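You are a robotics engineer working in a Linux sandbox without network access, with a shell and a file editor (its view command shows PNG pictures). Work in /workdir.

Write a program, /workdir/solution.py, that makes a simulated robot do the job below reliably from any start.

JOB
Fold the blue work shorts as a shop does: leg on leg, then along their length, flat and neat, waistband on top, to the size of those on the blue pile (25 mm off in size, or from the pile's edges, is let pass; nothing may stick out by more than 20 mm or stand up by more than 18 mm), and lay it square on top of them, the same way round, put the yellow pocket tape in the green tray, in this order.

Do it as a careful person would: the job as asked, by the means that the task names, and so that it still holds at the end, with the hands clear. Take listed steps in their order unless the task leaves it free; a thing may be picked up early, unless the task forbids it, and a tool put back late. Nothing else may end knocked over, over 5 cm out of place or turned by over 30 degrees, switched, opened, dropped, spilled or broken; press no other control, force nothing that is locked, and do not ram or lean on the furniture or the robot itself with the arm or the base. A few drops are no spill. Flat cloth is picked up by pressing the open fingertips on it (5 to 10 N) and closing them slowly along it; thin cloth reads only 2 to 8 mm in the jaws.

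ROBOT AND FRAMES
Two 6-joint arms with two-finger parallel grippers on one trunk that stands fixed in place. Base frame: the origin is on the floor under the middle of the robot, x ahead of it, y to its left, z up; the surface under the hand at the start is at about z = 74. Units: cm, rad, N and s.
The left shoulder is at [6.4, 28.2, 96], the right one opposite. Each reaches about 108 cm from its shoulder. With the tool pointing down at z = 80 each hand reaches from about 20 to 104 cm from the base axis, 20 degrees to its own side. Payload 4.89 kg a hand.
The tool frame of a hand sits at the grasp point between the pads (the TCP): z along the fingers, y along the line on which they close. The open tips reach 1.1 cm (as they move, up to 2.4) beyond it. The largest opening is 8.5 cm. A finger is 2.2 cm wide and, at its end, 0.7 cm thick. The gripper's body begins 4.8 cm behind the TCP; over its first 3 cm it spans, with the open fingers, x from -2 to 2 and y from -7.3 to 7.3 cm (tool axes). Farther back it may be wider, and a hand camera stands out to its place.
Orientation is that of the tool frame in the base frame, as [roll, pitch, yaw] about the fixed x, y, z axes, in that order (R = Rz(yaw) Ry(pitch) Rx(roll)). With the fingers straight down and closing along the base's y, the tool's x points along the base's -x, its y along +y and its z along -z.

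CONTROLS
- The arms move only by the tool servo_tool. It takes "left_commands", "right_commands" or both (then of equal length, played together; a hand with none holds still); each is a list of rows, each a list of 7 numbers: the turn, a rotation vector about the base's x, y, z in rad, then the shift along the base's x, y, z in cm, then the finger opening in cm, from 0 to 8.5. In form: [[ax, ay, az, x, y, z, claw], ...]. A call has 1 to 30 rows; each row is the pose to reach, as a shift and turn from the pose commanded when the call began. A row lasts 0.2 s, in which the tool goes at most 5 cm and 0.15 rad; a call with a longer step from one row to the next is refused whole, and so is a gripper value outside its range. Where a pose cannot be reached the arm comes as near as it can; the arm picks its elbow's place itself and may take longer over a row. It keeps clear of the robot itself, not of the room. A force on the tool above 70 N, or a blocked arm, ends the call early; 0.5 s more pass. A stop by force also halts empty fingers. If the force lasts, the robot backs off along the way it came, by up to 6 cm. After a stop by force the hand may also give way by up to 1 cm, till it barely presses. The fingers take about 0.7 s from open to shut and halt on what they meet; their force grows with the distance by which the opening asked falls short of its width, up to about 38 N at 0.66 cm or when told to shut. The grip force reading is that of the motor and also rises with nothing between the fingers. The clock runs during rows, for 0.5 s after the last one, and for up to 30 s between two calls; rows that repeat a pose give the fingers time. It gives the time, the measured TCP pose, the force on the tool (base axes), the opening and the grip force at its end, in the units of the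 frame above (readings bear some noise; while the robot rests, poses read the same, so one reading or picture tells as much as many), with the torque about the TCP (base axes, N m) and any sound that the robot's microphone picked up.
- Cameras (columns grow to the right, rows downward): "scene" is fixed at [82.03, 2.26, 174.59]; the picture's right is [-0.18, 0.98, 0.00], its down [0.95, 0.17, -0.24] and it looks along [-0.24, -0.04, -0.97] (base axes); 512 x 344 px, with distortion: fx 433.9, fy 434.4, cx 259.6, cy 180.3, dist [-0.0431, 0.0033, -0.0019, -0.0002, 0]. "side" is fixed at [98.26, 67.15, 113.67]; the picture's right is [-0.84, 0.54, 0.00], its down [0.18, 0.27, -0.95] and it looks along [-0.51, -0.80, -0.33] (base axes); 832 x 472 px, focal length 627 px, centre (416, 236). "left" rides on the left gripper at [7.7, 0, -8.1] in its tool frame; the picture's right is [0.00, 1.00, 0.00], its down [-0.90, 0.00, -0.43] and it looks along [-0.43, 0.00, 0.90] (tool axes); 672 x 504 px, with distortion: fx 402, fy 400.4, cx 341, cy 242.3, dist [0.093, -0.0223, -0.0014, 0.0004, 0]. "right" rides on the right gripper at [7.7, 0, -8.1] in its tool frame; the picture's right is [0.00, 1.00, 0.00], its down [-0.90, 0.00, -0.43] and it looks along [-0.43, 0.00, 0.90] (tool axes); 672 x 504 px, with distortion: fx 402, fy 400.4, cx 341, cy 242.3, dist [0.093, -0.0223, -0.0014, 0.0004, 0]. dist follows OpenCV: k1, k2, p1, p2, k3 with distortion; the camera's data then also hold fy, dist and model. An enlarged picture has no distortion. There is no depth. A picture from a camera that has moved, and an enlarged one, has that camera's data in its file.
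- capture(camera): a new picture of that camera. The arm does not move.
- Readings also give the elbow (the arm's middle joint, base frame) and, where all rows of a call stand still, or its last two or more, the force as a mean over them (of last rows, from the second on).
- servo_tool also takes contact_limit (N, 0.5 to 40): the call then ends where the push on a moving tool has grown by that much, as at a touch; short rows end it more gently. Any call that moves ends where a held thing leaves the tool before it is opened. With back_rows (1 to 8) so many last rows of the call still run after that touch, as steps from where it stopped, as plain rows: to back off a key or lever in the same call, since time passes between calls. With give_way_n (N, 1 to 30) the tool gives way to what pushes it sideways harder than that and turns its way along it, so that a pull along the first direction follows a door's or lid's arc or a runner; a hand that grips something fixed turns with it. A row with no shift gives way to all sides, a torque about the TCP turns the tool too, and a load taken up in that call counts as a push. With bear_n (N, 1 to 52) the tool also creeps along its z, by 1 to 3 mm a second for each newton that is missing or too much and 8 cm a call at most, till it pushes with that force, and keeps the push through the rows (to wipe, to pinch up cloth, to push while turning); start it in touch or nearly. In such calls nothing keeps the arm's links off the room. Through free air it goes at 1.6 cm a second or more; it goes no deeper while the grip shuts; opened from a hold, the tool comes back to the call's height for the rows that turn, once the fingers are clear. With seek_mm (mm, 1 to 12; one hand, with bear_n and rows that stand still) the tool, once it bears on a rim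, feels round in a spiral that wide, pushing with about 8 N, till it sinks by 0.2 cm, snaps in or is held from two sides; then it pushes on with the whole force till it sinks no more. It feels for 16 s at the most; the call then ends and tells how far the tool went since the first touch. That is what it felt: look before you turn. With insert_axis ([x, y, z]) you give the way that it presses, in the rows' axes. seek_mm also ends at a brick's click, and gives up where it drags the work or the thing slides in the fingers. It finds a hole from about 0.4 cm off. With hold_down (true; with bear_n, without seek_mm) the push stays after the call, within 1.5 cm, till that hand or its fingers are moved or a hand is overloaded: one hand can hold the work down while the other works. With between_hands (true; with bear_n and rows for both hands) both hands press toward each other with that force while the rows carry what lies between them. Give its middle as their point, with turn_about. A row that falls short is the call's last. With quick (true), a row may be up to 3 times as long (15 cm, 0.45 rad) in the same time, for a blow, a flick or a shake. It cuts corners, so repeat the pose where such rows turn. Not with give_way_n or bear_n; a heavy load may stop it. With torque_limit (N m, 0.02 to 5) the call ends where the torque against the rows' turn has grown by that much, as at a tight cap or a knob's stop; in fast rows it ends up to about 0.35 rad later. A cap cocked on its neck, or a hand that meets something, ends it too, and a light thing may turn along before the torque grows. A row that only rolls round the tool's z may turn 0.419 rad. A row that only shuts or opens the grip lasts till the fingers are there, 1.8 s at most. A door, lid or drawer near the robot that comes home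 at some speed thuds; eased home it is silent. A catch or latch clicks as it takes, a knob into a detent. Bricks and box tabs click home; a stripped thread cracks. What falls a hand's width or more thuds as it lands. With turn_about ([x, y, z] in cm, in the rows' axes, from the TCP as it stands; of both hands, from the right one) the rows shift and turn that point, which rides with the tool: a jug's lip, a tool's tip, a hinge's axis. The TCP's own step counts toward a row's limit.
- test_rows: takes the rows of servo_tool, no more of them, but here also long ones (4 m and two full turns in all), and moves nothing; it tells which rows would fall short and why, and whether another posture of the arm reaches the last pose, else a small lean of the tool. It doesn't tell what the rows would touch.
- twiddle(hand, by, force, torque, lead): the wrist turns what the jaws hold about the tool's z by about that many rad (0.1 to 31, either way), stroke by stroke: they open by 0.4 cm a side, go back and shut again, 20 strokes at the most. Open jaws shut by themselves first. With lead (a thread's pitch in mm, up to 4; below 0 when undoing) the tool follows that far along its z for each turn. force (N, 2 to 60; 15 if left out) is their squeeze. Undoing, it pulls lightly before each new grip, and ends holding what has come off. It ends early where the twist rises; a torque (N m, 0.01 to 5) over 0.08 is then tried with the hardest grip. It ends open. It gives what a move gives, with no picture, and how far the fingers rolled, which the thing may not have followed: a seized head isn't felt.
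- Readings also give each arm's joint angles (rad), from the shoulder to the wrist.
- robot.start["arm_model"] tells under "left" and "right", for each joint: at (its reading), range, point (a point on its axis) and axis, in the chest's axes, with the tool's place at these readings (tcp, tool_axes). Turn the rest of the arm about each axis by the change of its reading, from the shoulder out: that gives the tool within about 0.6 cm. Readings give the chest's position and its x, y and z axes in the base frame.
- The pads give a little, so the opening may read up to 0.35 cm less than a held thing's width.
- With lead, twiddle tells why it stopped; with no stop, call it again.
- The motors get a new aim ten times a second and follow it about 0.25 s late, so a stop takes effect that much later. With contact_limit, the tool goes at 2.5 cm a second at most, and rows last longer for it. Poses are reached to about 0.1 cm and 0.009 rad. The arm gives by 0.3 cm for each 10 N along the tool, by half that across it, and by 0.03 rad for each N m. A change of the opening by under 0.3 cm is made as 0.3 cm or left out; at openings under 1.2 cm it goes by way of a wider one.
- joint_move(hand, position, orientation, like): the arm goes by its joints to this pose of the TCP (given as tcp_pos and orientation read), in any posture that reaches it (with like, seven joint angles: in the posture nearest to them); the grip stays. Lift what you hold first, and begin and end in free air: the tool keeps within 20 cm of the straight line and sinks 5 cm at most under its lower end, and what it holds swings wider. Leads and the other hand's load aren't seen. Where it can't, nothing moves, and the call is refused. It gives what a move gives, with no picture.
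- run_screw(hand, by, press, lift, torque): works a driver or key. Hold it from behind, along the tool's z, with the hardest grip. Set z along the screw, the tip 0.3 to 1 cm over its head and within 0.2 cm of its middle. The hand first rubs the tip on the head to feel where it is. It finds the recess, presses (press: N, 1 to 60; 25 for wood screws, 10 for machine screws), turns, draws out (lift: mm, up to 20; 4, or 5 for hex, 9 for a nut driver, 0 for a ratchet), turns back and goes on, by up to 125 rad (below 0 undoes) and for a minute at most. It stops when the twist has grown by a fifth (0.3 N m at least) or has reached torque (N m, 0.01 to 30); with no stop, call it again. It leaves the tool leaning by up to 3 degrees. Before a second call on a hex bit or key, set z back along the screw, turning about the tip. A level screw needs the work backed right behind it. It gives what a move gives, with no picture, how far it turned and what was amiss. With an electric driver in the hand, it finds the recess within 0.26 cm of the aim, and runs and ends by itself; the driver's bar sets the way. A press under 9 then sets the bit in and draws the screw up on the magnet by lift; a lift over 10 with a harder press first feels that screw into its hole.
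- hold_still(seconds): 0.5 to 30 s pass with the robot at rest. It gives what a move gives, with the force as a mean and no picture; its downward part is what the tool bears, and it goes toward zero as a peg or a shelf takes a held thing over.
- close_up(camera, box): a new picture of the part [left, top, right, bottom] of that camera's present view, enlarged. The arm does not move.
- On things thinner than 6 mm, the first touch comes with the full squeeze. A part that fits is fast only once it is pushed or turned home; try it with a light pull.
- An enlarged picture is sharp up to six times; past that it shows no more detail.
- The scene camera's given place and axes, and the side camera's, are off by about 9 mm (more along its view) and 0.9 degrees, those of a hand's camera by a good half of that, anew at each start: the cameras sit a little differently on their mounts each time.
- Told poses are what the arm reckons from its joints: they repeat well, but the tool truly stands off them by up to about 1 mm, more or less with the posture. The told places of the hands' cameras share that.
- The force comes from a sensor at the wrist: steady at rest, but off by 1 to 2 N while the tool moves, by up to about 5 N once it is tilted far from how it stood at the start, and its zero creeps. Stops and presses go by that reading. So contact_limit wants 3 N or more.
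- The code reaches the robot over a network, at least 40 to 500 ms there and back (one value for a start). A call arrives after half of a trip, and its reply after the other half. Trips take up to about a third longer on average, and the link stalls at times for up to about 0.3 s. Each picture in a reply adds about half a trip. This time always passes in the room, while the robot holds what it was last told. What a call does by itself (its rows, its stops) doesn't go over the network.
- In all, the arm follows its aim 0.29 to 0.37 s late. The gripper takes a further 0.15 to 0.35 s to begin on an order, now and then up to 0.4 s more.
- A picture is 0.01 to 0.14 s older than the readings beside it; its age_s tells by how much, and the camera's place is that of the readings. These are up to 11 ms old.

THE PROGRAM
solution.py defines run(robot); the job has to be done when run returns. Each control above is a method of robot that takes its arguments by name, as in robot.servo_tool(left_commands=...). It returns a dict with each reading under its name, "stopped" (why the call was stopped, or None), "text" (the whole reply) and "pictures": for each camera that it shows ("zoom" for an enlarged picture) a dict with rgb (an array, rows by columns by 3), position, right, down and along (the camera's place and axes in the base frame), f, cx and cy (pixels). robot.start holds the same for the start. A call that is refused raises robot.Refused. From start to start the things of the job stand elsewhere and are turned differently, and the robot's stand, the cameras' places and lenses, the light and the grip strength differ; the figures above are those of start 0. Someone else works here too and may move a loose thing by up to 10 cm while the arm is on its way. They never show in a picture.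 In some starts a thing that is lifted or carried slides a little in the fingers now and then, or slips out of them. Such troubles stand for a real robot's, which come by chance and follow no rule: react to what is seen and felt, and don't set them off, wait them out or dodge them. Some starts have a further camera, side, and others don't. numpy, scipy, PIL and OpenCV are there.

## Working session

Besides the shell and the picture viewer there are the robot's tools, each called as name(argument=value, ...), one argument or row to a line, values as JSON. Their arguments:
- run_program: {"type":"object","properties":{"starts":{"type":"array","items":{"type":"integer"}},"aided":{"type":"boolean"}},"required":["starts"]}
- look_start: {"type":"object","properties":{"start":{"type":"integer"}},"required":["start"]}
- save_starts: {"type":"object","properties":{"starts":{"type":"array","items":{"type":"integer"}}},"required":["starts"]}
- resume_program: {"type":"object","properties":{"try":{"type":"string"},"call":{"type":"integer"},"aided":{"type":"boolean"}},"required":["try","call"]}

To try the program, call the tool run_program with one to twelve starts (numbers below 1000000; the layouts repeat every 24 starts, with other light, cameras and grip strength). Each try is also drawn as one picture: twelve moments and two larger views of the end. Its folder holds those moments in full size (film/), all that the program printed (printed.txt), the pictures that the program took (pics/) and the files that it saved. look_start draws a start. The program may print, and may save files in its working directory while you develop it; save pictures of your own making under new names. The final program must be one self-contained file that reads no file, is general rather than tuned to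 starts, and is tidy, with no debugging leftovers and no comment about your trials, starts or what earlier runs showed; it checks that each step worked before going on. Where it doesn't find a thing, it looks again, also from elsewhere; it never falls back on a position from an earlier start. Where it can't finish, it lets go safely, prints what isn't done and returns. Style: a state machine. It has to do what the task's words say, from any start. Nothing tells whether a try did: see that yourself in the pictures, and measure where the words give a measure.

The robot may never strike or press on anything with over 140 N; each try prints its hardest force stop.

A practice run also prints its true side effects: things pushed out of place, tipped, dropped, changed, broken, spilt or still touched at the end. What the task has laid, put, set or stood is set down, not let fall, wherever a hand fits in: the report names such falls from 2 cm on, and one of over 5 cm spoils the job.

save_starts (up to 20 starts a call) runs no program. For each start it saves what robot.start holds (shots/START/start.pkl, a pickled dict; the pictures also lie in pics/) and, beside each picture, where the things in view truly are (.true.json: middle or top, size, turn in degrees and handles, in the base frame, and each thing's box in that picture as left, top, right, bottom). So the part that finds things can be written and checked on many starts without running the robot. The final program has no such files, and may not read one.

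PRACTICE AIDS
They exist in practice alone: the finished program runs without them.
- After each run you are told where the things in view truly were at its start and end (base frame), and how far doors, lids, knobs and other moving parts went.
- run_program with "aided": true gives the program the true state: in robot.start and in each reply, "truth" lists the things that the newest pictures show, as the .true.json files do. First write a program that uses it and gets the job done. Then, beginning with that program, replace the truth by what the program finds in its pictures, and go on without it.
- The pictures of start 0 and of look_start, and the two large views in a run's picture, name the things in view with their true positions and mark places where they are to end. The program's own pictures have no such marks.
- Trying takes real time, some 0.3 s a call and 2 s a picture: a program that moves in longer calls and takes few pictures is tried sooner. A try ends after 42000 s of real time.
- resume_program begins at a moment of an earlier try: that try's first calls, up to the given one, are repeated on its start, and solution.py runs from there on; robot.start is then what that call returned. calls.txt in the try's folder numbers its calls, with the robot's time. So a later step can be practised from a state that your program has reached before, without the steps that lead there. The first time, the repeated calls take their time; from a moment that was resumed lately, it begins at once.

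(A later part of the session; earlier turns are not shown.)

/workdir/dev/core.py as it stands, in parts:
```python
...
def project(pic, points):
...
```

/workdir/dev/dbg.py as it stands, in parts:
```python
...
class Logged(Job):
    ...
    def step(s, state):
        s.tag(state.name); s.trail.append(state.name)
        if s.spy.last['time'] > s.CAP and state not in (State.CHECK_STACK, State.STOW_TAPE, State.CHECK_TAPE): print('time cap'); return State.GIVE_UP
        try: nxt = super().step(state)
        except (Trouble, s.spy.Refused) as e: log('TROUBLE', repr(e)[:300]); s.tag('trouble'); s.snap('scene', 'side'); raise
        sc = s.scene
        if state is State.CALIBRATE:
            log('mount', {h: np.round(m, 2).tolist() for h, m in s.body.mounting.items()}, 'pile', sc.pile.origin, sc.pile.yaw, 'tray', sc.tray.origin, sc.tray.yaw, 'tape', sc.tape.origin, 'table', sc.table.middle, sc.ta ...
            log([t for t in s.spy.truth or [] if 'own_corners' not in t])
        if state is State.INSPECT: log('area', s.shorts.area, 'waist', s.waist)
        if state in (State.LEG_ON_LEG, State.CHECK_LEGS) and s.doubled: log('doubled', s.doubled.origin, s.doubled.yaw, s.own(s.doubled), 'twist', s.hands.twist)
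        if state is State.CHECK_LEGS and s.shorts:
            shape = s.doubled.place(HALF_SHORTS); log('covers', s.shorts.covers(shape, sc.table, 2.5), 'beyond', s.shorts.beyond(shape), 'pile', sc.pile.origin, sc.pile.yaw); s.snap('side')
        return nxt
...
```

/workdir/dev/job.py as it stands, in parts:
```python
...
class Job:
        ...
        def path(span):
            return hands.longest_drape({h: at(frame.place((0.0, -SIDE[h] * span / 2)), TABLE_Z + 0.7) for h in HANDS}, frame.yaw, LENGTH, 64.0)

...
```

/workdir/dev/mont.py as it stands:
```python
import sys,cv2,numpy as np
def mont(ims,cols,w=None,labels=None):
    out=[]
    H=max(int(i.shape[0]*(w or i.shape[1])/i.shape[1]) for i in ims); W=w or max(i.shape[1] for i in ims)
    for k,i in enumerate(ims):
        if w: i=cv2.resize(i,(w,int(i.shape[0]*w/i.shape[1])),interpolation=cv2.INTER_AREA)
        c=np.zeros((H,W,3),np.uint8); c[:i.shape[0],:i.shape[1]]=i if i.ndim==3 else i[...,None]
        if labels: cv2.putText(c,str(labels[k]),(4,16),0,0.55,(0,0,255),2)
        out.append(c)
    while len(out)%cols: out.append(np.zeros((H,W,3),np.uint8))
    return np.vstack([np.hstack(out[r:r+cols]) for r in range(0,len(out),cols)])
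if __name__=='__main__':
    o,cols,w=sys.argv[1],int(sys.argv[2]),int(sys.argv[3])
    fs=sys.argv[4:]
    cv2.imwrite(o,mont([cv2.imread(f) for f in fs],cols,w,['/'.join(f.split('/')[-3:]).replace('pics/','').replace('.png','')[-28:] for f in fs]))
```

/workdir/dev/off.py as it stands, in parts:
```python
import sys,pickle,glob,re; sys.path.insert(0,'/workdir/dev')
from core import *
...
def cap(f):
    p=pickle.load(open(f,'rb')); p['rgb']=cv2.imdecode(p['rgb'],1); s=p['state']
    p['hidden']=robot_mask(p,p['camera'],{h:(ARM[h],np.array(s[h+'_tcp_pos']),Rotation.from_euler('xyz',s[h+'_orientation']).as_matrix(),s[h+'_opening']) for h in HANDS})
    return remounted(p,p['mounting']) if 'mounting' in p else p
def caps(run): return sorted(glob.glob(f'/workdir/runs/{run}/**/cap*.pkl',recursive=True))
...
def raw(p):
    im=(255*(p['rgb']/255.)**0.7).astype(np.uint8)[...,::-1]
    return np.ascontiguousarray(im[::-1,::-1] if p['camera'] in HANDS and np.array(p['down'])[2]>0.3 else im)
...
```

View /tmp/b.png

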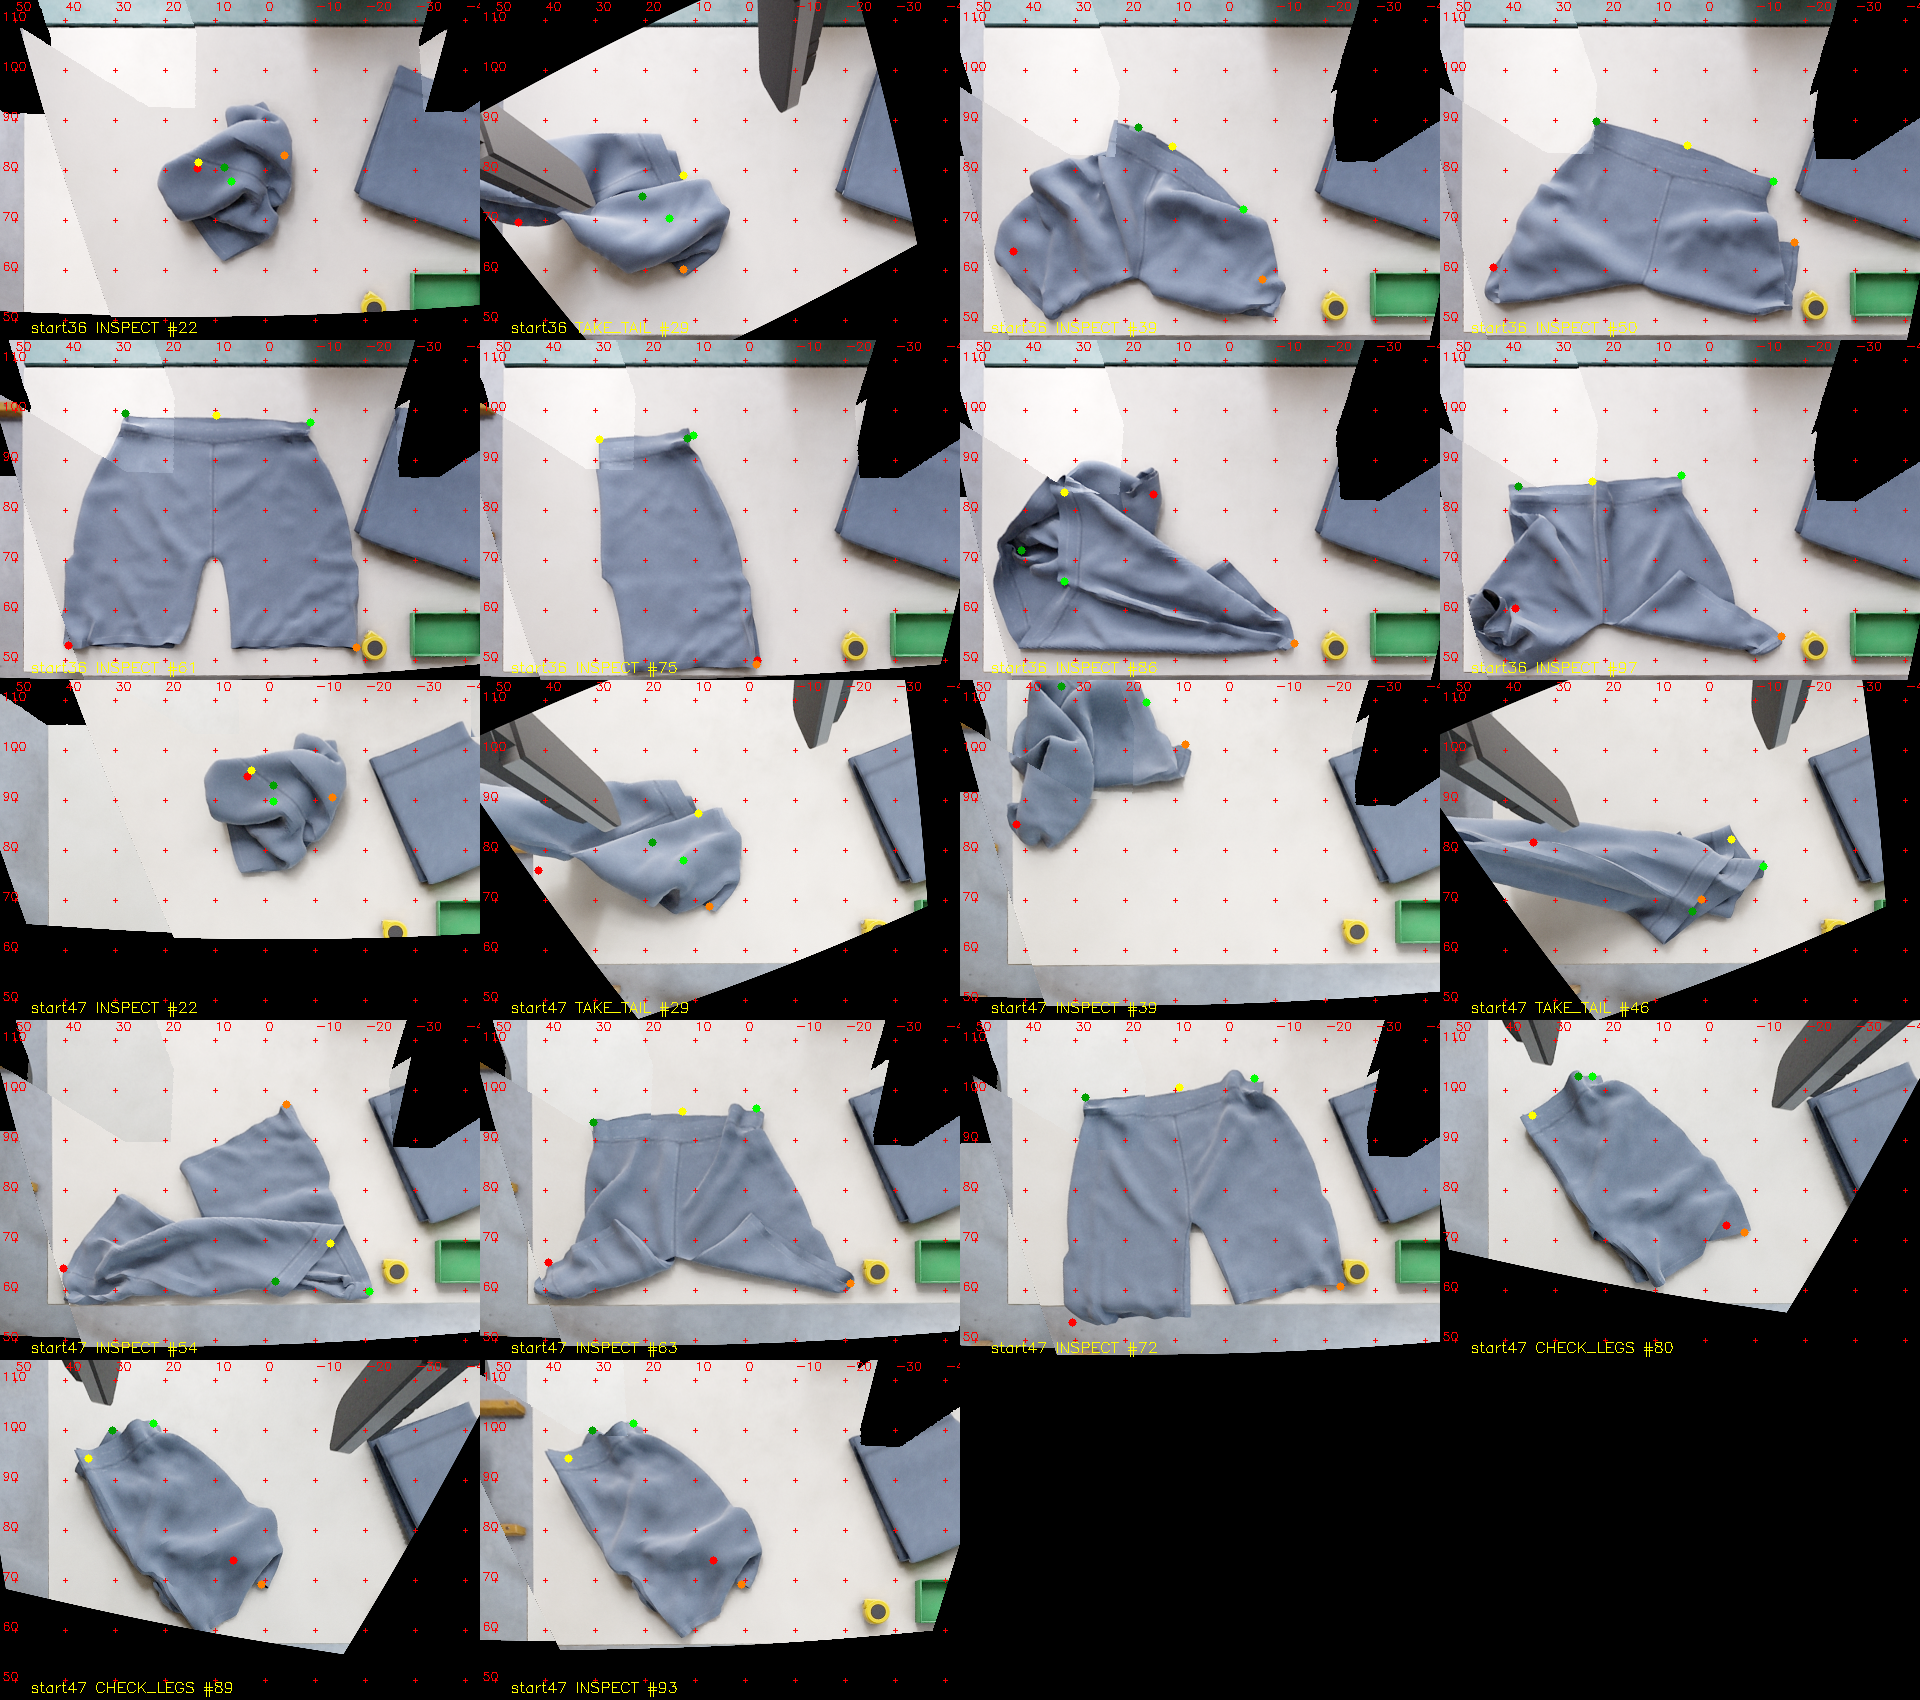

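View /tmp/a.png

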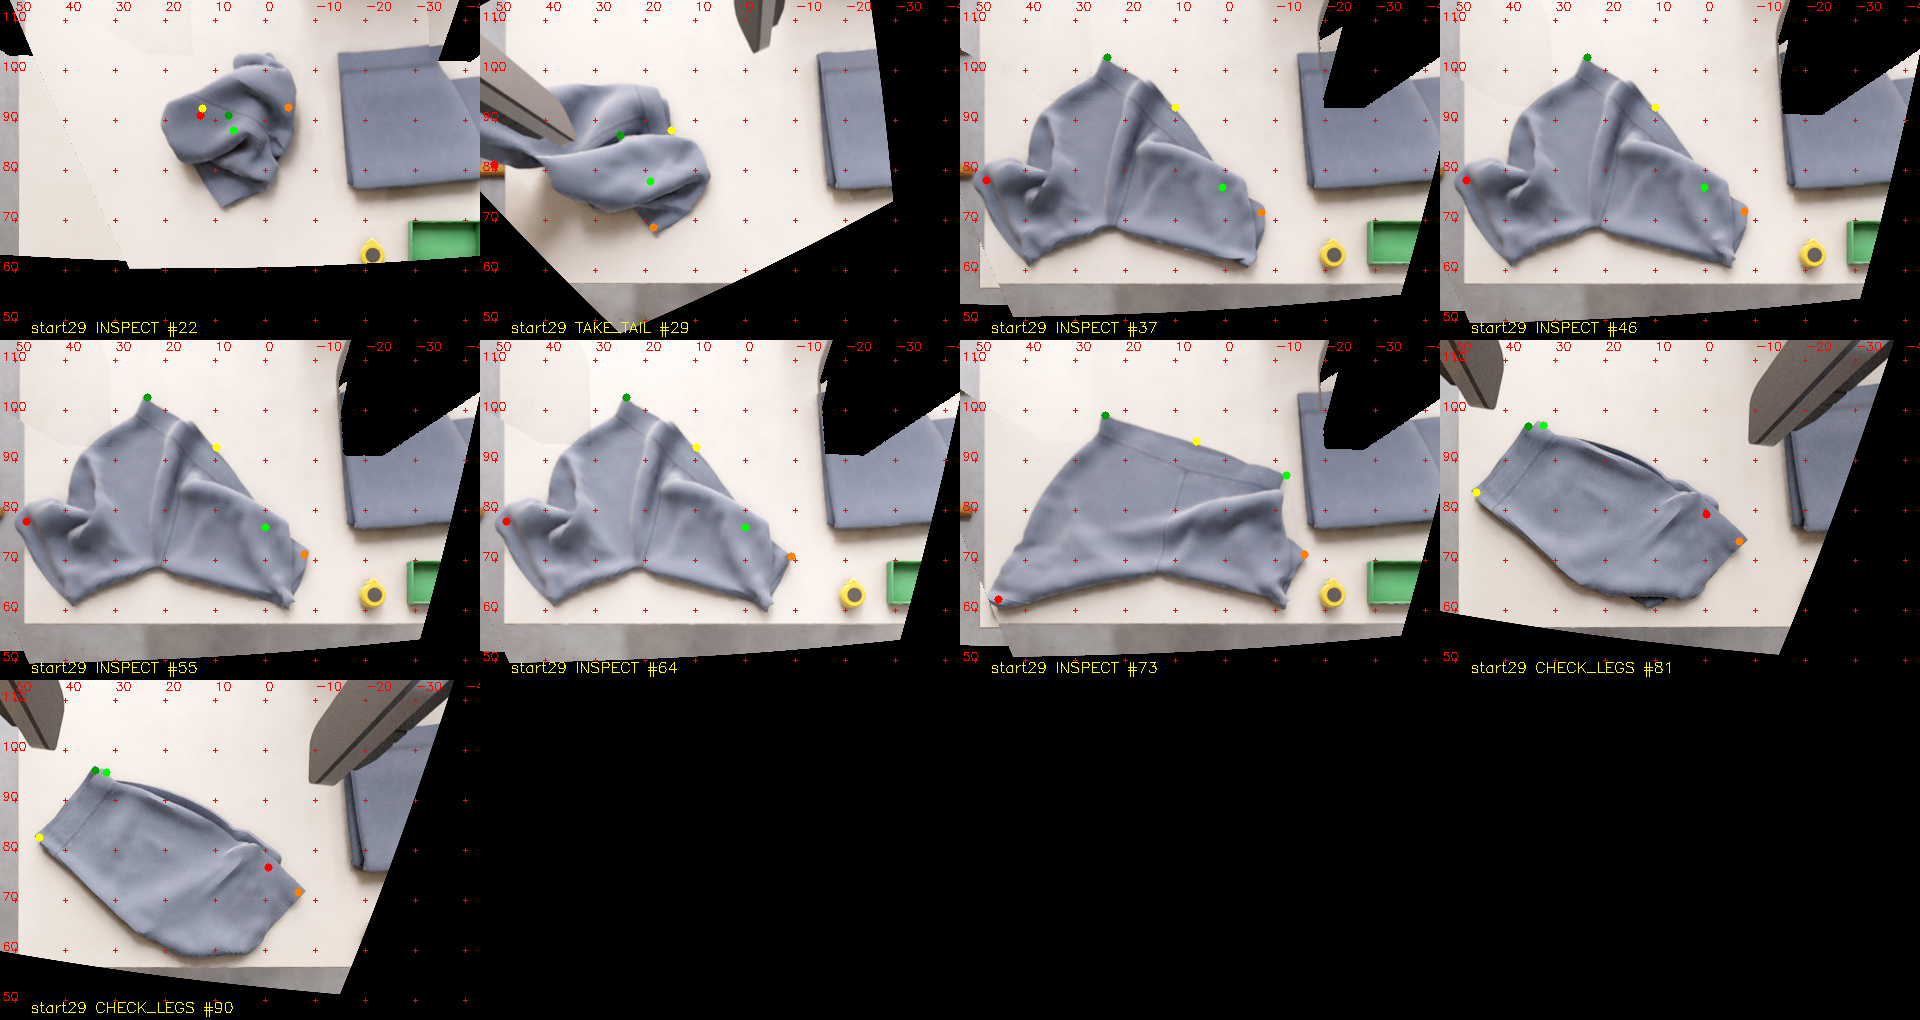

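```bash
cd /workdir/runs; sed -n '/== TAKE_TAIL/,/#76/p' 011_start36/log.txt | grep -v "capture" | cut -c1-250; grep -n -A6 "== SPREAD" 011_start47/log.txt | head -14 | cut -c1-260
```

```text
== TAKE_TAIL
  #27 rows 30 wall 647 t 49.6  L [ 69.  39. 101.] F[-0.8 -0.5 -0.8] o0.47 R [ 44. -46. 116.] F[-0.4 -0.3 -0.1] o8.50
       own [[70.0, 46.4, 84.8], [60.2, 12.4, 74.2], [70.3, 15.1, 74.1], [74.8, 20.6, 74.1]] neck [78.9, 12.4, 74.3] top 100.7 open 0.3
  #28 rows 8 wall 705 t 52.1  L [ 69.  39. 101.] F[ 0.   0.3 -0.5] o0.47 R [ 65.8   2.4 111.8] F[-0.8 -0.2  0.4] o8.50
       own [[69.7, 45.3, 84.3], [60.2, 12.4, 74.2], [70.3, 15.1, 74.1], [74.8, 20.6, 74.1]] neck [78.9, 12.4, 74.4] top 100.6 open 0.3
  #30 rows 7 wall 780 t 54.5  R [66.3  7.8 76.7] F[-0.8  0.   2.9] o4.52
       own [[69.5, 45.4, 84.3], [60.2, 12.4, 74.2], [70.3, 15.1, 74.1], [74.8, 20.6, 74.1]] neck [79.0, 12.5, 74.3] top 100.6 open 0.3
  #31 rows 12 wall 921 t 58.5  R [66.5  7.8 77.2] F[ 0.7 -0.6  7.5] o0.62
       own [[69.6, 45.4, 84.3], [61.2, 11.0, 74.2], [70.3, 15.2, 74.1], [74.8, 20.6, 74.1]] neck [79.0, 12.5, 74.3] top 100.6 open 0.29
  #32 rows 2 wall 965 t 59.6  R [66.1  7.8 80.3] F[-0.6  0.1 -0.2] o0.59
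       own [[69.6, 45.4, 84.3], [61.4, 10.1, 74.2], [70.3, 15.2, 74.1], [74.8, 20.6, 74.1]] neck [79.0, 12.5, 74.3] top 100.6 open 0.29
== SPREAD
  #33 rows 7 wall 1049 t 62.1  L [ 76.   32.8 117.2] F[ 0.2 -1.1 -0.7] o0.47 R [ 76.   -4.8 117.2] F[ 0.9  2.5 -1. ] o0.59
       own [[76.1, 39.1, 102.1], [77.5, -4.4, 108.5], [75.0, -5.3, 85.5], [80.0, 24.7, 74.5]] neck [78.3, 8.2, 79.9] top 117.4 open 0.13
  #34 rows 17 wall 1127 t 64.5 stopped in row 5 (left hand): the force on the tool changed by as much as was asked; the commanded pose now li L [ 76.   36.  117.2] F[ 0.1 -3.9 -1.1] o0.47 R [ 76.   -7.9 117.1] F[ 1.1  4.9 -0.9] o0.59
       own [[79.7, 43.3, 102.0], [77.5, -7.6, 108.1], [78.5, -0.3, 85.2], [75.0, 22.4, 79.4]] neck [79.0, 14.4, 84.1] top 117.2 open 0.15
  #35 rows 17 wall 1267 t 68.7  L [53.  35.3 77. ] F[ 0.9 -1.1  3.9] o0.47 R [53.1 -7.2 77.4] F[ 2.4  1.3 12.4] o0.51
       own [[63.8, 42.2, 74.1], [57.6, -7.5, 74.2], [72.2, -3.7, 74.5], [88.5, 17.3, 74.6]] neck [84.8, 10.5, 74.5] top 78.7 open 0.57
  #36 rows 9 wall 1378 t 72.2  L [53.  35.3 76.6] F[0.3 1.1 0.3] o5.58 R [53.1 -7.3 76.8] F[-0.5  0.4  0.6] o5.58
       own [[63.8, 42.2, 74.1], [58.2, -7.4, 74.3], [72.2, -3.7, 74.5], [88.6, 17.3, 74.4]] neck [84.8, 10.5, 74.5] top 78.6 open 0.58
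  #37 rows 2 wall 1403 t 73.3  L [53.1 35.3 81.6] F[-0.5  0.3 -0.8] o5.58 R [53.1 -7.3 81.8] F[-0.3 -0.1  0.3] o5.58
       own [[63.8, 42.2, 74.1], [58.1, -7.4, 74.3], [72.2, -3.7, 74.4], [88.6, 17.3, 74.4]] neck [84.8, 10.5, 74.5] top 78.6 open 0.58
== INSPECT
  #38 rows 7 wall 1409 t 75.6  L [ 66.3  28.9 123.8] F[-0.8  1.  -0.2] o8.50 R [ 63.8  -5.  123.4] F[-1.4 -0.3 -0.6] o8.50
       own [[63.8, 42.2, 74.1], [58.1, -7.4, 74.3], [72.2, -3.7, 74.4], [88.6, 17.3, 74.4]] neck [84.8, 10.5, 74.5] top 78.6 open 0.58
area 1426.3125 waist None
== REGRIP
  #41 rows 10 wall 1438 t 79.5  L [62.5 42.4 76.7] F[-0.1  0.3  0.4] o4.56 R [56.8 -8.8 76.8] F[-0.4 -0.3  4. ] o4.52
       own [[63.5, 42.1, 74.1], [58.1, -7.4, 74.2], [72.2, -3.7, 74.4], [88.6, 17.3, 74.4]] neck [84.8, 10.5, 74.5] top 78.6 open 0.59
  #42 rows 12 wall 1725 t 89.4  L [62.6 42.4 76.6] F[0.4 0.1 7.1] o0.74 R [56.9 -8.8 77. ] F[-0.2  0.2  7.8] o0.35
       own [[62.5, 41.6, 74.1], [58.6, -7.2, 74.3], [72.1, -4.1, 74.5], [88.6, 17.3, 74.4]] neck [84.7, 10.3, 74.5] top 78.2 open 0.58
  #43 rows 3 wall 1792 t 91.3  L [62.3 41.3 80.5] F[-0.2  0.7  0.1] o0.20 R [56.9 -7.8 80.4] F[-0.3  0.  -0.5] o0.35
       own [[62.0, 41.5, 74.4], [58.7, -6.9, 74.4], [72.1, -4.1, 74.5], [88.6, 17.3, 74.4]] neck [84.7, 10.3, 74.6] top 79.8 open 0.57
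== SPREAD
  #44 rows 7 wall 1852 t 93.6  L [ 76.   38.7 117.2] F[ 0.8 -1.  -0.6] o0.20 R [ 76.  -10.7 117.2] F[ 1.2  2.1 -0.9] o0.35
       own [[74.9, 39.5, 108.9], [77.3, -15.9, 101.2], [85.9, -12.1, 88.0], [86.0, 21.8, 77.4]] neck [82.5, 4.2, 79.9] top 116.9 open 0.23
  #45 rows 11 wall 1928 t 96.3 stopped in row 6 (right hand): the force on the tool changed by as much as was asked; the commanded pose now l L [ 76.   42.7 117. ] F[ 1.2 -4.  -0.9] o0.20 R [ 75.9 -14.6 117.1] F[ 0.9  4.5 -1. ] o0.35
       own [[74.2, 41.6, 109.4], [76.0, -19.1, 100.7], [77.7, -12.6, 86.7], [79.0, 21.7, 78.8]] neck [75.3, 5.0, 82.0] top 116.8 open 0.17
  #46 rows 17 wall 2052 t 100.5  L [53.1 42.  77.1] F[ 1.5 -1.6  6.8] o0.20 R [ 53.1 -13.9  77.1] F[2.2 2.  7.6] o0.35
       own [[59.5, 42.6, 74.3], [65.3, -18.0, 74.4], [77.8, -13.7, 75.2], [89.6, 21.7, 76.0]] neck [84.9, 3.6, 74.4] top 77.8 open 0.65
  #47 rows 9 wall 2167 t 104.8  L [53.1 42.  76.2] F[-0.3  0.6  1. ] o5.58 R [ 53.1 -14.   76.5] F[-0.5  0.1  1.3] o5.54
       own [[61.5, 42.4, 74.4], [65.5, -17.8, 74.4], [77.8, -13.7, 75.3], [89.7, 21.7, 75.9]] neck [84.9, 3.5, 74.4] top 78.0 open 0.64
  #48 rows 2 wall 2186 t 105.9  L [53.1 42.  81.1] F[0.4 0.9 0. ] o5.58 R [ 53.1 -14.   81.5] F[-0.1  0.1 -0.3] o5.54
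       own [[60.5, 42.3, 74.3], [65.5, -17.8, 74.4], [77.8, -13.7, 75.3], [89.7, 21.7, 75.9]] neck [84.9, 3.5, 74.4] top 78.0 open 0.65
== INSPECT
  #49 rows 10 wall 2195 t 108.7  L [ 66.4  28.9 123.8] F[-0.6  0.9  0. ] o8.46 R [ 63.8  -5.  123.5] F[-0.6 -0.9 -0.8] o8.50
       own [[60.5, 42.3, 74.3], [65.5, -17.8, 74.4], [77.8, -13.7, 75.3], [89.7, 21.7, 75.9]] neck [84.9, 3.5, 74.4] top 78.0 open 0.65
area 1568.1875 waist Waist(seam=(array([78.8,  6.8]), array([56.8, 12.5])), grips=[(array([85.2, 21.2]), array([ 0.9, -0.4])), (array([ 74.9, -10.2]), array([ 1. , -0.3]))], whole=True)
== OPEN_OUT
  #52 rows 9 wall 2219 t 112.0  L [86.1 20.8 76.7] F[0.3 0.4 0.6] o4.49 R [ 75.8 -10.5  76.7] F[-0.2  0.2  0.8] o4.52
       own [[60.5, 42.3, 74.3], [65.5, -17.8, 74.4], [77.8, -13.9, 74.7], [89.8, 21.4, 74.9]] neck [84.9, 3.5, 74.4] top 78.0 open 0.65
  #53 rows 12 wall 2524 t 121.8  L [86.2 20.8 76.7] F[-2.2  0.9  7.2] o0.43 R [ 75.9 -10.5  76.7] F[-1.3  1.4  7.4] o0.47
       own [[60.5, 42.2, 74.3], [65.2, -18.0, 74.5], [76.7, -13.4, 74.6], [88.6, 21.3, 75.2]] neck [85.0, 3.7, 74.3] top 77.6 open 0.64
  #54 rows 3 wall 2566 t 123.2  L [85.7 19.6 80.3] F[-0.1  0.9 -0.5] o0.43 R [76.2 -9.3 80.3] F[-0.1 -0.3 -0.3] o0.47
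       own [[60.6, 42.2, 74.3], [65.2, -18.0, 74.5], [77.3, -12.0, 77.4], [88.0, 20.2, 77.8]] neck [85.1, 3.7, 74.4] top 79.3 open 0.63
  #55 rows 19 wall 2699 t 128.0  L [ 37.   24.  125.1] F[ 0.1  0.8 -0.9] o0.43 R [ 37.   -4.  125.1] F[ 0.2  0.2 -1.7] o0.47
       own [[36.1, 29.2, 79.5], [34.9, -13.2, 80.2], [38.8, -6.1, 122.2], [39.1, 25.3, 122.5]] neck [41.6, 10.1, 115.6] top 124.0 open 0.17
  #56 rows 6 wall 2759 t 130.3 stopped in row 5 (right hand): the force on the tool changed by as much as was asked; the commanded pose now l L [ 37.   27.  125.1] F[-0.1 -2.  -1.2] o0.43 R [ 37.   -7.1 125. ] F[-0.2  2.2 -1. ] o0.47
       own [[32.6, 31.4, 79.6], [36.1, -15.8, 80.0], [38.9, -9.0, 122.2], [39.1, 28.2, 122.7]] neck [39.8, 10.0, 120.8] top 124.1 open 0.12
  #57 rows 20 wall 2902 t 135.4  L [95.  26.8 76.9] F[-0.7  0.1  0.6] o0.43 R [94.5 -6.8 76.9] F[0.3 0.4 3.3] o0.43
       own [[52.9, 39.4, 74.9], [52.6, -18.3, 75.5], [96.9, -8.7, 74.7], [97.1, 27.9, 75.2]] neck [98.6, 10.0, 74.3] top 76.7 open 0.92
  #58 rows 9 wall 2996 t 139.1  L [95.1 26.8 76.3] F[-1.   0.4  3.5] o5.58 R [94.6 -6.8 76.8] F[0.2 0.2 3.1] o5.54
       own [[52.9, 39.4, 74.8], [52.6, -18.3, 75.5], [96.7, -9.4, 74.9], [99.5, 28.0, 75.2]] neck [98.8, 9.6, 74.3] top 76.7 open 0.93
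  #59 rows 2 wall 3019 t 140.2  L [95.1 26.8 81. ] F[ 0.   0.5 -0.2] o5.58 R [93.6 -7.  81.4] F[ 0.2  0.9 -0.5] o5.50
       own [[52.9, 39.4, 74.8], [52.6, -18.3, 75.5], [97.6, -9.1, 74.7], [99.3, 28.0, 75.3]] neck [98.9, 9.7, 74.3] top 76.7 open 0.93
== INSPECT
  #60 rows 9 wall 3025 t 142.9  L [ 66.9  25.6 123.6] F[-0.1  0.9  0.1] o8.46 R [ 64.2  -9.5 122.9] F[-0.5 -0.4 -0.5] o8.50
       own [[52.9, 39.4, 74.8], [52.6, -18.3, 75.5], [97.6, -9.1, 74.7], [99.3, 28.0, 75.3]] neck [98.9, 9.7, 74.3] top 76.7 open 0.93
area 2247.0 waist Waist(seam=(array([93.3, 10.2]), array([70.4, 10.4])), grips=[(array([95.7, 26.7]), array([ 1. , -0.2])), (array([94.1, -6.7]), array([1., 0.]))], whole=True)
== LEG_ON_LEG
  #63 rows 9 wall 3043 t 146.2  L [95.5 10.2 76.8] F[ 0.7 -0.2  0.7] o4.49 R [72.5 10.4 76.9] F[1.  0.9 0.9] o4.52
       own [[52.9, 39.4, 74.8], [52.6, -18.3, 75.5], [97.6, -9.1, 74.7], [99.3, 28.0, 75.3]] neck [98.9, 9.7, 74.3] top 76.7 open 0.93
  #64 rows 12 wall 3275 t 154.5  L [95.8 10.1 76.9] F[2.  0.3 7.7] o0.82 R [72.6 10.4 76.9] F[-0.3  0.7  7.5] o0.43
       own [[53.7, 38.2, 74.7], [53.2, -17.3, 75.5], [98.5, -7.5, 74.7], [99.4, 26.4, 75.3]] neck [98.5, 10.0, 76.2] top 76.7 open 0.9
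  #65 rows 2 wall 3332 t 156.2  L [95.5 10.2 80.4] F[ 0.3 -0.1 -0.3] o0.47 R [72.3 10.4 80.5] F[ 0.7  1.2 -0.6] o0.39
       own [[54.0, 37.7, 74.7], [53.4, -17.1, 75.5], [98.4, -6.1, 74.8], [99.0, 25.2, 75.3]] neck [98.2, 10.3, 79.7] top 79.9 open 0.87
  #66 rows 26 wall 3508 t 162.2  L [ 58.1 -26.2 130.6] F[-0.1  1.3 -2.5] o0.47 R [ 41.6 -16.3 116.8] F[3.8 2.7 3.9] o0.39
       own [[44.4, -16.9, 79.9], [41.7, -20.1, 80.1], [68.2, -33.1, 114.8], [67.1, -30.0, 114.5]] neck [60.5, -27.6, 130.9] top 130.9 open 0.1
  #67 rows 27 wall 3725 t 169.3  L [91.5 33.  80.8] F[0.  1.8 0.9] o2.57 R [65.  28.2 81.4] F[2.4 2.7 3.2] o2.61
       own [[49.9, -2.4, 74.1], [49.1, -2.2, 76.2], [94.9, 10.3, 77.2], [94.3, 11.6, 75.4]] neck [94.1, 29.1, 75.0] top 77.6 open 0.48
doubled [95. 30.] 5.0 C [-1.0, 0.8, 75.0] W [-1.8, 19.6, 77.2] [-2.3, 18.3, 75.4] H [-47.8, 28.3, 74.1] [-48.5, 28.1, 76.2] top 77.6 box [[-47.4, 2.6], [-47.6, 29.4], [-1.8, 19.6], [-1.0, 0.8]] twist {'left': 3.3306690738754696e-16, 'right': 2.109423
== CHECK_LEGS
  #68 rows 11 wall 3729 t 170.5  L [91.5 33.  88. ] F[-0.2  2.   0.5] o2.57 R [64.5 27.8 84.8] F[2.1 2.8 3.4] o2.61
     ! right hand out of reach, approached as far as the arm can: row 2 (row 2: the arm would meet the other arm; short by 3.2 cm and 0.0 rad)
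       own [[49.9, -2.4, 74.1], [49.1, -2.2, 76.2], [94.9, 10.3, 77.2], [94.3, 11.6, 75.4]] neck [94.1, 29.1, 75.0] top 77.6 open 0.48
TROUBLE Trouble('an arm fell short')
== trouble
== INSPECT
  #71 rows 7 wall 3737 t 172.6  L [91.5 33.  88.1] F[-0.4  2.4  1. ] o8.50 R [64.3 27.5 86. ] F[1.9 2.6 3.6] o8.50
     ! right hand out of reach, approached as far as the arm can: row 1 (row 1: the arm would meet the other arm; short by 2.1 cm and 0.0 rad)
       own [[49.9, -2.4, 74.1], [49.1, -2.2, 76.2], [94.9, 10.3, 77.2], [94.3, 11.6, 75.4]] neck [94.1, 29.1, 75.0] top 77.6 open 0.48
TROUBLE Trouble('an arm fell short')
== trouble
== INSPECT
  #74 rows 6 wall 3747 t 175.3  L [ 67.2  28.9 123.4] F[-0.1  0.3  0.2] o8.50 R [ 64.8  -6.  122.9] F[-0.4 -1.2 -1. ] o8.50
       own [[49.9, -2.4, 74.1], [49.1, -2.2, 76.2], [94.9, 10.3, 77.2], [94.3, 11.6, 75.4]] neck [94.1, 29.1, 75.0] top 77.6 open 0.48
62:== SPREAD
63-  #33 rows 7 wall 1136 t 71.2  L [ 83.6  29.2 117.1] F[-0.8  0.4 -3.1] o0.48 R [ 84.4  -8.2 117.2] F[-1.1  0.4 -1. ] o0.55
64-       own [[83.7, 36.0, 101.8], [84.9, -7.0, 108.8], [90.9, -3.7, 78.8], [87.4, 30.2, 74.4]] neck [88.3, 13.5, 75.6] top 117.0 open 0.16
65-  #34 rows 17 wall 1231 t 74.6 stopped in row 7 (right hand): the force on the tool changed by as much as was asked; the commanded pose now l L [ 83.5  34.1 117.1] F[-0.8 -2.2 -2.4] o0.53 R [ 84.5 -13.3 117.3] F[-0.8  3.  -1.1] o0.55
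66-       own [[86.1, 41.4, 101.5], [84.9, -11.4, 108.8], [86.4, 1.9, 81.8], [85.9, 22.1, 77.8]] neck [87.4, 15.9, 82.2] top 117.0 open 0.16
67-  #35 rows 24 wall 1305 t 77.2 stopped in row 8 (right hand): the held thing left the tool; the commanded pose is now the measured one L [ 93.5  33.6 106.4] F[-0.8  1.4 -2.1] o0.48 R [ 94.  -12.4 105.9] F[-2.7 -0.2  0.1] o0.00
68-     ! stopped in row 8 (right hand): the held thing left the tool; the commanded pose is now the measured one
--
99:== SPREAD
100-  #50 rows 7 wall 2454 t 120.0  L [ 83.5  34.2 117.1] F[-0.8  0.8 -1.7] o0.33 R [ 84.5 -13.4 117.1] F[-0.9  1.1 -1.9] o0.59
101-       own [[89.3, 33.8, 114.7], [85.7, -9.7, 75.3], [85.2, -17.3, 116.6], [81.5, -4.5, 105.7]] neck [89.1, -13.2, 106.0] top 117.7 open 0.2
102-  #51 rows 12 wall 2529 t 122.9 stopped in row 6 (left hand): the force on the tool changed by as much as was asked; the commanded pose now li L [ 83.5  38.1 117.2] F[-1.  -2.4 -1.6] o0.33 R [ 84.5 -17.2 117.2] F[-1.2  2.7 -1.4] o0.59
103-       own [[89.2, 36.9, 114.6], [84.7, -4.4, 77.2], [85.3, -21.2, 116.4], [80.2, -1.7, 110.5]] neck [90.2, -12.8, 107.1] top 117.8 open 0.2
104-  #52 rows 23 wall 2703 t 129.0  L [60.5 37.  82.1] F[-0.4  1.3 -1. ] o5.04 R [ 61.5 -17.   82.1] F[ 0.4 -0.1 -0.3] o4.99
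```

```bash
cd /workdir/dev; grep -h -E "^(reach|hang|swing|down|released|doubled|covers)" ../runs/011_start43/log.txt ../runs/011_start29/log.txt | cut -c1-200; cat > /tmp/t.py <<'E'
import sys; sys.path.insert(0,'/workdir/dev')
from off import *
ims=[]
for run in ('011_start34','011_start43','011_start29'):
    for f in caps(run):
        p=cap(f)
        if p['camera']=='side' and p['tag'] in('STACK','CHECK_STACK'):
            c=np.array([80,-35,88.]); px,_=project(p,c); u,v=px.astype(int)
            im=raw(p); im=im[max(v-130,0):v+130,max(u-170,0):u+170]
            im=cv2.resize(im,None,fx=1.5,fy=1.5,interpolation=cv2.INTER_CUBIC); cv2.putText(im,run[4:]+f[-7:-4],(5,15),0,0.5,(0,0,255),1); ims.append(im)
print(len(ims)); cv2.imwrite('/tmp/a.png',mont(ims,4,480))
E
python3 /tmp/t.py
```

```text
doubled [99. -6.] -55.0 C [-0.3, 2.4, 76.4] W [-0.9, 21.0, 75.5] [1.9, 16.2, 75.2] H [-41.4, 26.8, 75.5] [-47.7, 28.2, 75.4] top 77.6 box [[-47.7, 28.2], [-0.9, 21.0], [0.4, 1.2], [-44.7, 8.5]] twist 
doubled [99.4 -6.9] -54.22440088720313 C [-1.3, 2.2, 76.4] W [-2.2, 20.8, 75.5] [0.7, 16.1, 75.2] H [-42.8, 26.0, 75.5] [-49.0, 27.3, 75.4] top 77.6 box [[-49.0, 27.3], [-2.2, 20.8], [-0.7, 1.0], [-45
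covers 1.0 beyond 1.5992249250411987 pile [ 75.9 -18.1] -16.026031983682742
reach 16.0 span 23.137348054644367
hang C [-1.5, 2.3, 85.0] W [-3.6, 19.7, 85.3] [-6.6, 13.9, 80.7] H [-8.2, 29.0, 90.4] [-11.5, 27.8, 86.6] top 109.3 box [[-12.4, 28.4], [-6.6, 28.8], [-1.3, 0.7], [-8.6, 0.1]]
swing 16.0 12.0 0.3 C [16.9, 2.0, 77.4] W [15.6, 20.1, 77.3] [15.9, 14.2, 77.3] H [15.1, 29.1, 80.9] [11.5, 28.2, 77.6] top 99.8 box [[10.3, 28.4], [17.4, 28.8], [17.6, 0.8], [7.9, 4.4]]
swing 16.0 12.0 3.5 C [19.1, 2.2, 77.7] W [16.7, 20.2, 77.3] [19.4, 14.6, 77.6] H [14.9, 29.2, 81.1] [11.4, 28.1, 77.6] top 99.9 box [[10.1, 28.2], [17.3, 28.9], [19.2, 0.4], [8.9, 4.5]]
swing 16.0 12.0 7.0 C [22.5, 2.5, 78.0] W [19.4, 20.3, 77.4] [22.5, 15.0, 78.0] H [14.7, 29.2, 81.0] [11.1, 28.0, 77.6] top 99.8 box [[9.8, 28.0], [17.2, 29.0], [22.8, 0.8], [10.3, 4.5]]
swing 16.0 8.0 2.0 C [24.0, 2.8, 78.1] W [20.8, 20.6, 77.5] [23.9, 15.1, 78.0] H [15.0, 29.2, 81.0] [11.7, 28.0, 77.6] top 99.9 box [[10.5, 27.9], [17.3, 29.1], [24.2, 1.1], [15.5, 0.2]]
swing 16.0 14.0 2.0 C [15.8, 2.1, 77.3] W [16.5, 20.1, 77.3] [13.6, 14.0, 77.3] H [15.8, 29.1, 81.1] [13.2, 28.2, 77.4] top 99.9 box [[12.0, 28.7], [17.4, 29.0], [17.6, 1.0], [7.6, 4.5]]
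down C [14.0, 2.0, 78.4] W [16.6, 20.4, 77.7] [13.3, 14.3, 77.4] H [13.3, 27.2, 77.9] [12.7, 29.0, 77.4] top 82.7 box [[0.5, 28.0], [15.2, 26.8], [13.3, 0.5], [1.4, 0.7]]
released C [14.1, 2.0, 78.2] W [16.6, 20.4, 77.7] [13.3, 14.3, 77.4] H [13.5, 27.1, 77.8] [12.7, 29.0, 77.4] top 82.9 box [[0.3, 27.9], [14.8, 27.2], [13.4, 0.6], [1.5, 0.5]]
doubled [83. 46.] 50.0 C [0.2, 0.7, 75.4] W [-1.4, 19.5, 75.9] [0.6, 17.4, 74.5] H [-37.8, 26.8, 75.0] [-46.5, 26.9, 75.2] top 77.8 box [[-40.8, 5.5], [-46.3, 27.4], [0.6, 18.0], [0.2, 0.7]] twist {'l
doubled [83.2 46.9] 49.99999999999997 C [-0.6, 1.1, 75.4] W [-2.2, 19.9, 75.9] [-0.2, 17.8, 74.5] H [-38.6, 27.2, 75.0] [-47.3, 27.3, 75.2] top 77.8 box [[-41.6, 5.9], [-47.1, 27.8], [-0.2, 18.4], [-0
covers 0.9977158519872088 beyond 1.7984498739242554 pile [ 75.3 -17.4] 5.514625657348262
doubled [83. 46.] 50.0 C [-0.9, 0.3, 75.2] W [-3.0, 18.7, 76.2] [-0.9, 17.7, 74.7] H [-39.9, 25.1, 75.0] [-47.8, 24.9, 74.7] top 77.8 box [[-46.9, 8.8], [-47.8, 26.0], [-1.0, 18.2], [-0.9, 0.3]] twist
doubled [82.4 46.5] 47.34662681236541 C [-0.8, 1.1, 75.2] W [-2.0, 19.6, 76.2] [-0.0, 18.6, 74.7] H [-38.6, 27.7, 75.0] [-46.5, 27.9, 74.7] top 77.8 box [[-46.4, 11.8], [-46.4, 29.0], [-0.1, 19.0], [-
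covers 1.0 beyond 2.446899890899658 pile [ 75.3 -17.4] 5.565484109573674
reach 20.0 span 24.197598693818456
hang C [5.3, 4.3, 85.8] W [1.0, 18.5, 85.6] [-1.3, 18.8, 82.3] H [-2.4, 30.1, 92.1] [-7.9, 25.0, 87.2] top 109.3 box [[-9.0, 25.3], [-1.3, 30.1], [5.3, 4.3], [-5.3, 1.2]]
swing 20.0 12.0 0.3 C [23.5, 2.7, 77.4] W [19.8, 19.3, 77.9] [19.1, 19.0, 77.3] H [20.4, 29.9, 82.0] [14.3, 25.3, 78.2] top 99.8 box [[18.6, 1.1], [13.0, 25.2], [22.1, 29.8], [23.5, 2.7]]
swing 20.0 12.0 3.5 C [23.9, 2.4, 77.6] W [21.0, 20.1, 78.3] [21.8, 19.3, 77.5] H [20.3, 30.1, 82.3] [13.6, 25.4, 78.5] top 99.9 box [[16.0, 2.8], [12.6, 25.5], [20.2, 31.4], [23.9, 2.4]]
swing 20.0 12.0 7.0 C [26.4, 1.9, 77.7] W [24.0, 20.0, 78.9] [25.3, 19.2, 78.0] H [20.9, 30.3, 82.4] [14.8, 25.2, 78.3] top 100.0 box [[18.6, 1.1], [13.8, 25.3], [22.1, 30.4], [26.4, 1.9]]
swing 20.0 8.0 2.0 C [26.8, 1.7, 77.7] W [24.9, 20.1, 79.1] [26.3, 19.3, 78.1] H [22.0, 30.3, 82.5] [16.4, 25.1, 77.8] top 99.9 box [[18.6, 1.1], [19.0, 30.4], [23.1, 30.3], [26.8, 1.7]]
swing 20.0 13.0 2.0 C [22.7, 3.0, 77.3] W [19.4, 19.6, 78.1] [18.9, 19.2, 77.4] H [19.9, 30.1, 82.2] [13.3, 25.6, 78.6] top 100.0 box [[12.1, 25.3], [20.2, 31.3], [22.5, 2.1], [16.2, 2.8]]
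down C [21.2, 2.3, 78.1] W [19.3, 20.3, 78.5] [18.8, 19.2, 77.7] H [15.8, 30.0, 78.3] [12.6, 26.8, 77.8] top 84.3 box [[0.9, 1.3], [1.1, 28.9], [16.7, 30.5], [21.2, 2.3]]
released C [21.2, 2.3, 77.9] W [19.3, 20.2, 78.5] [18.8, 19.2, 77.7] H [15.9, 30.0, 78.4] [12.6, 26.8, 77.8] top 84.1 box [[0.2, 1.4], [1.3, 29.5], [16.8, 30.5], [21.2, 2.3]]
24
```

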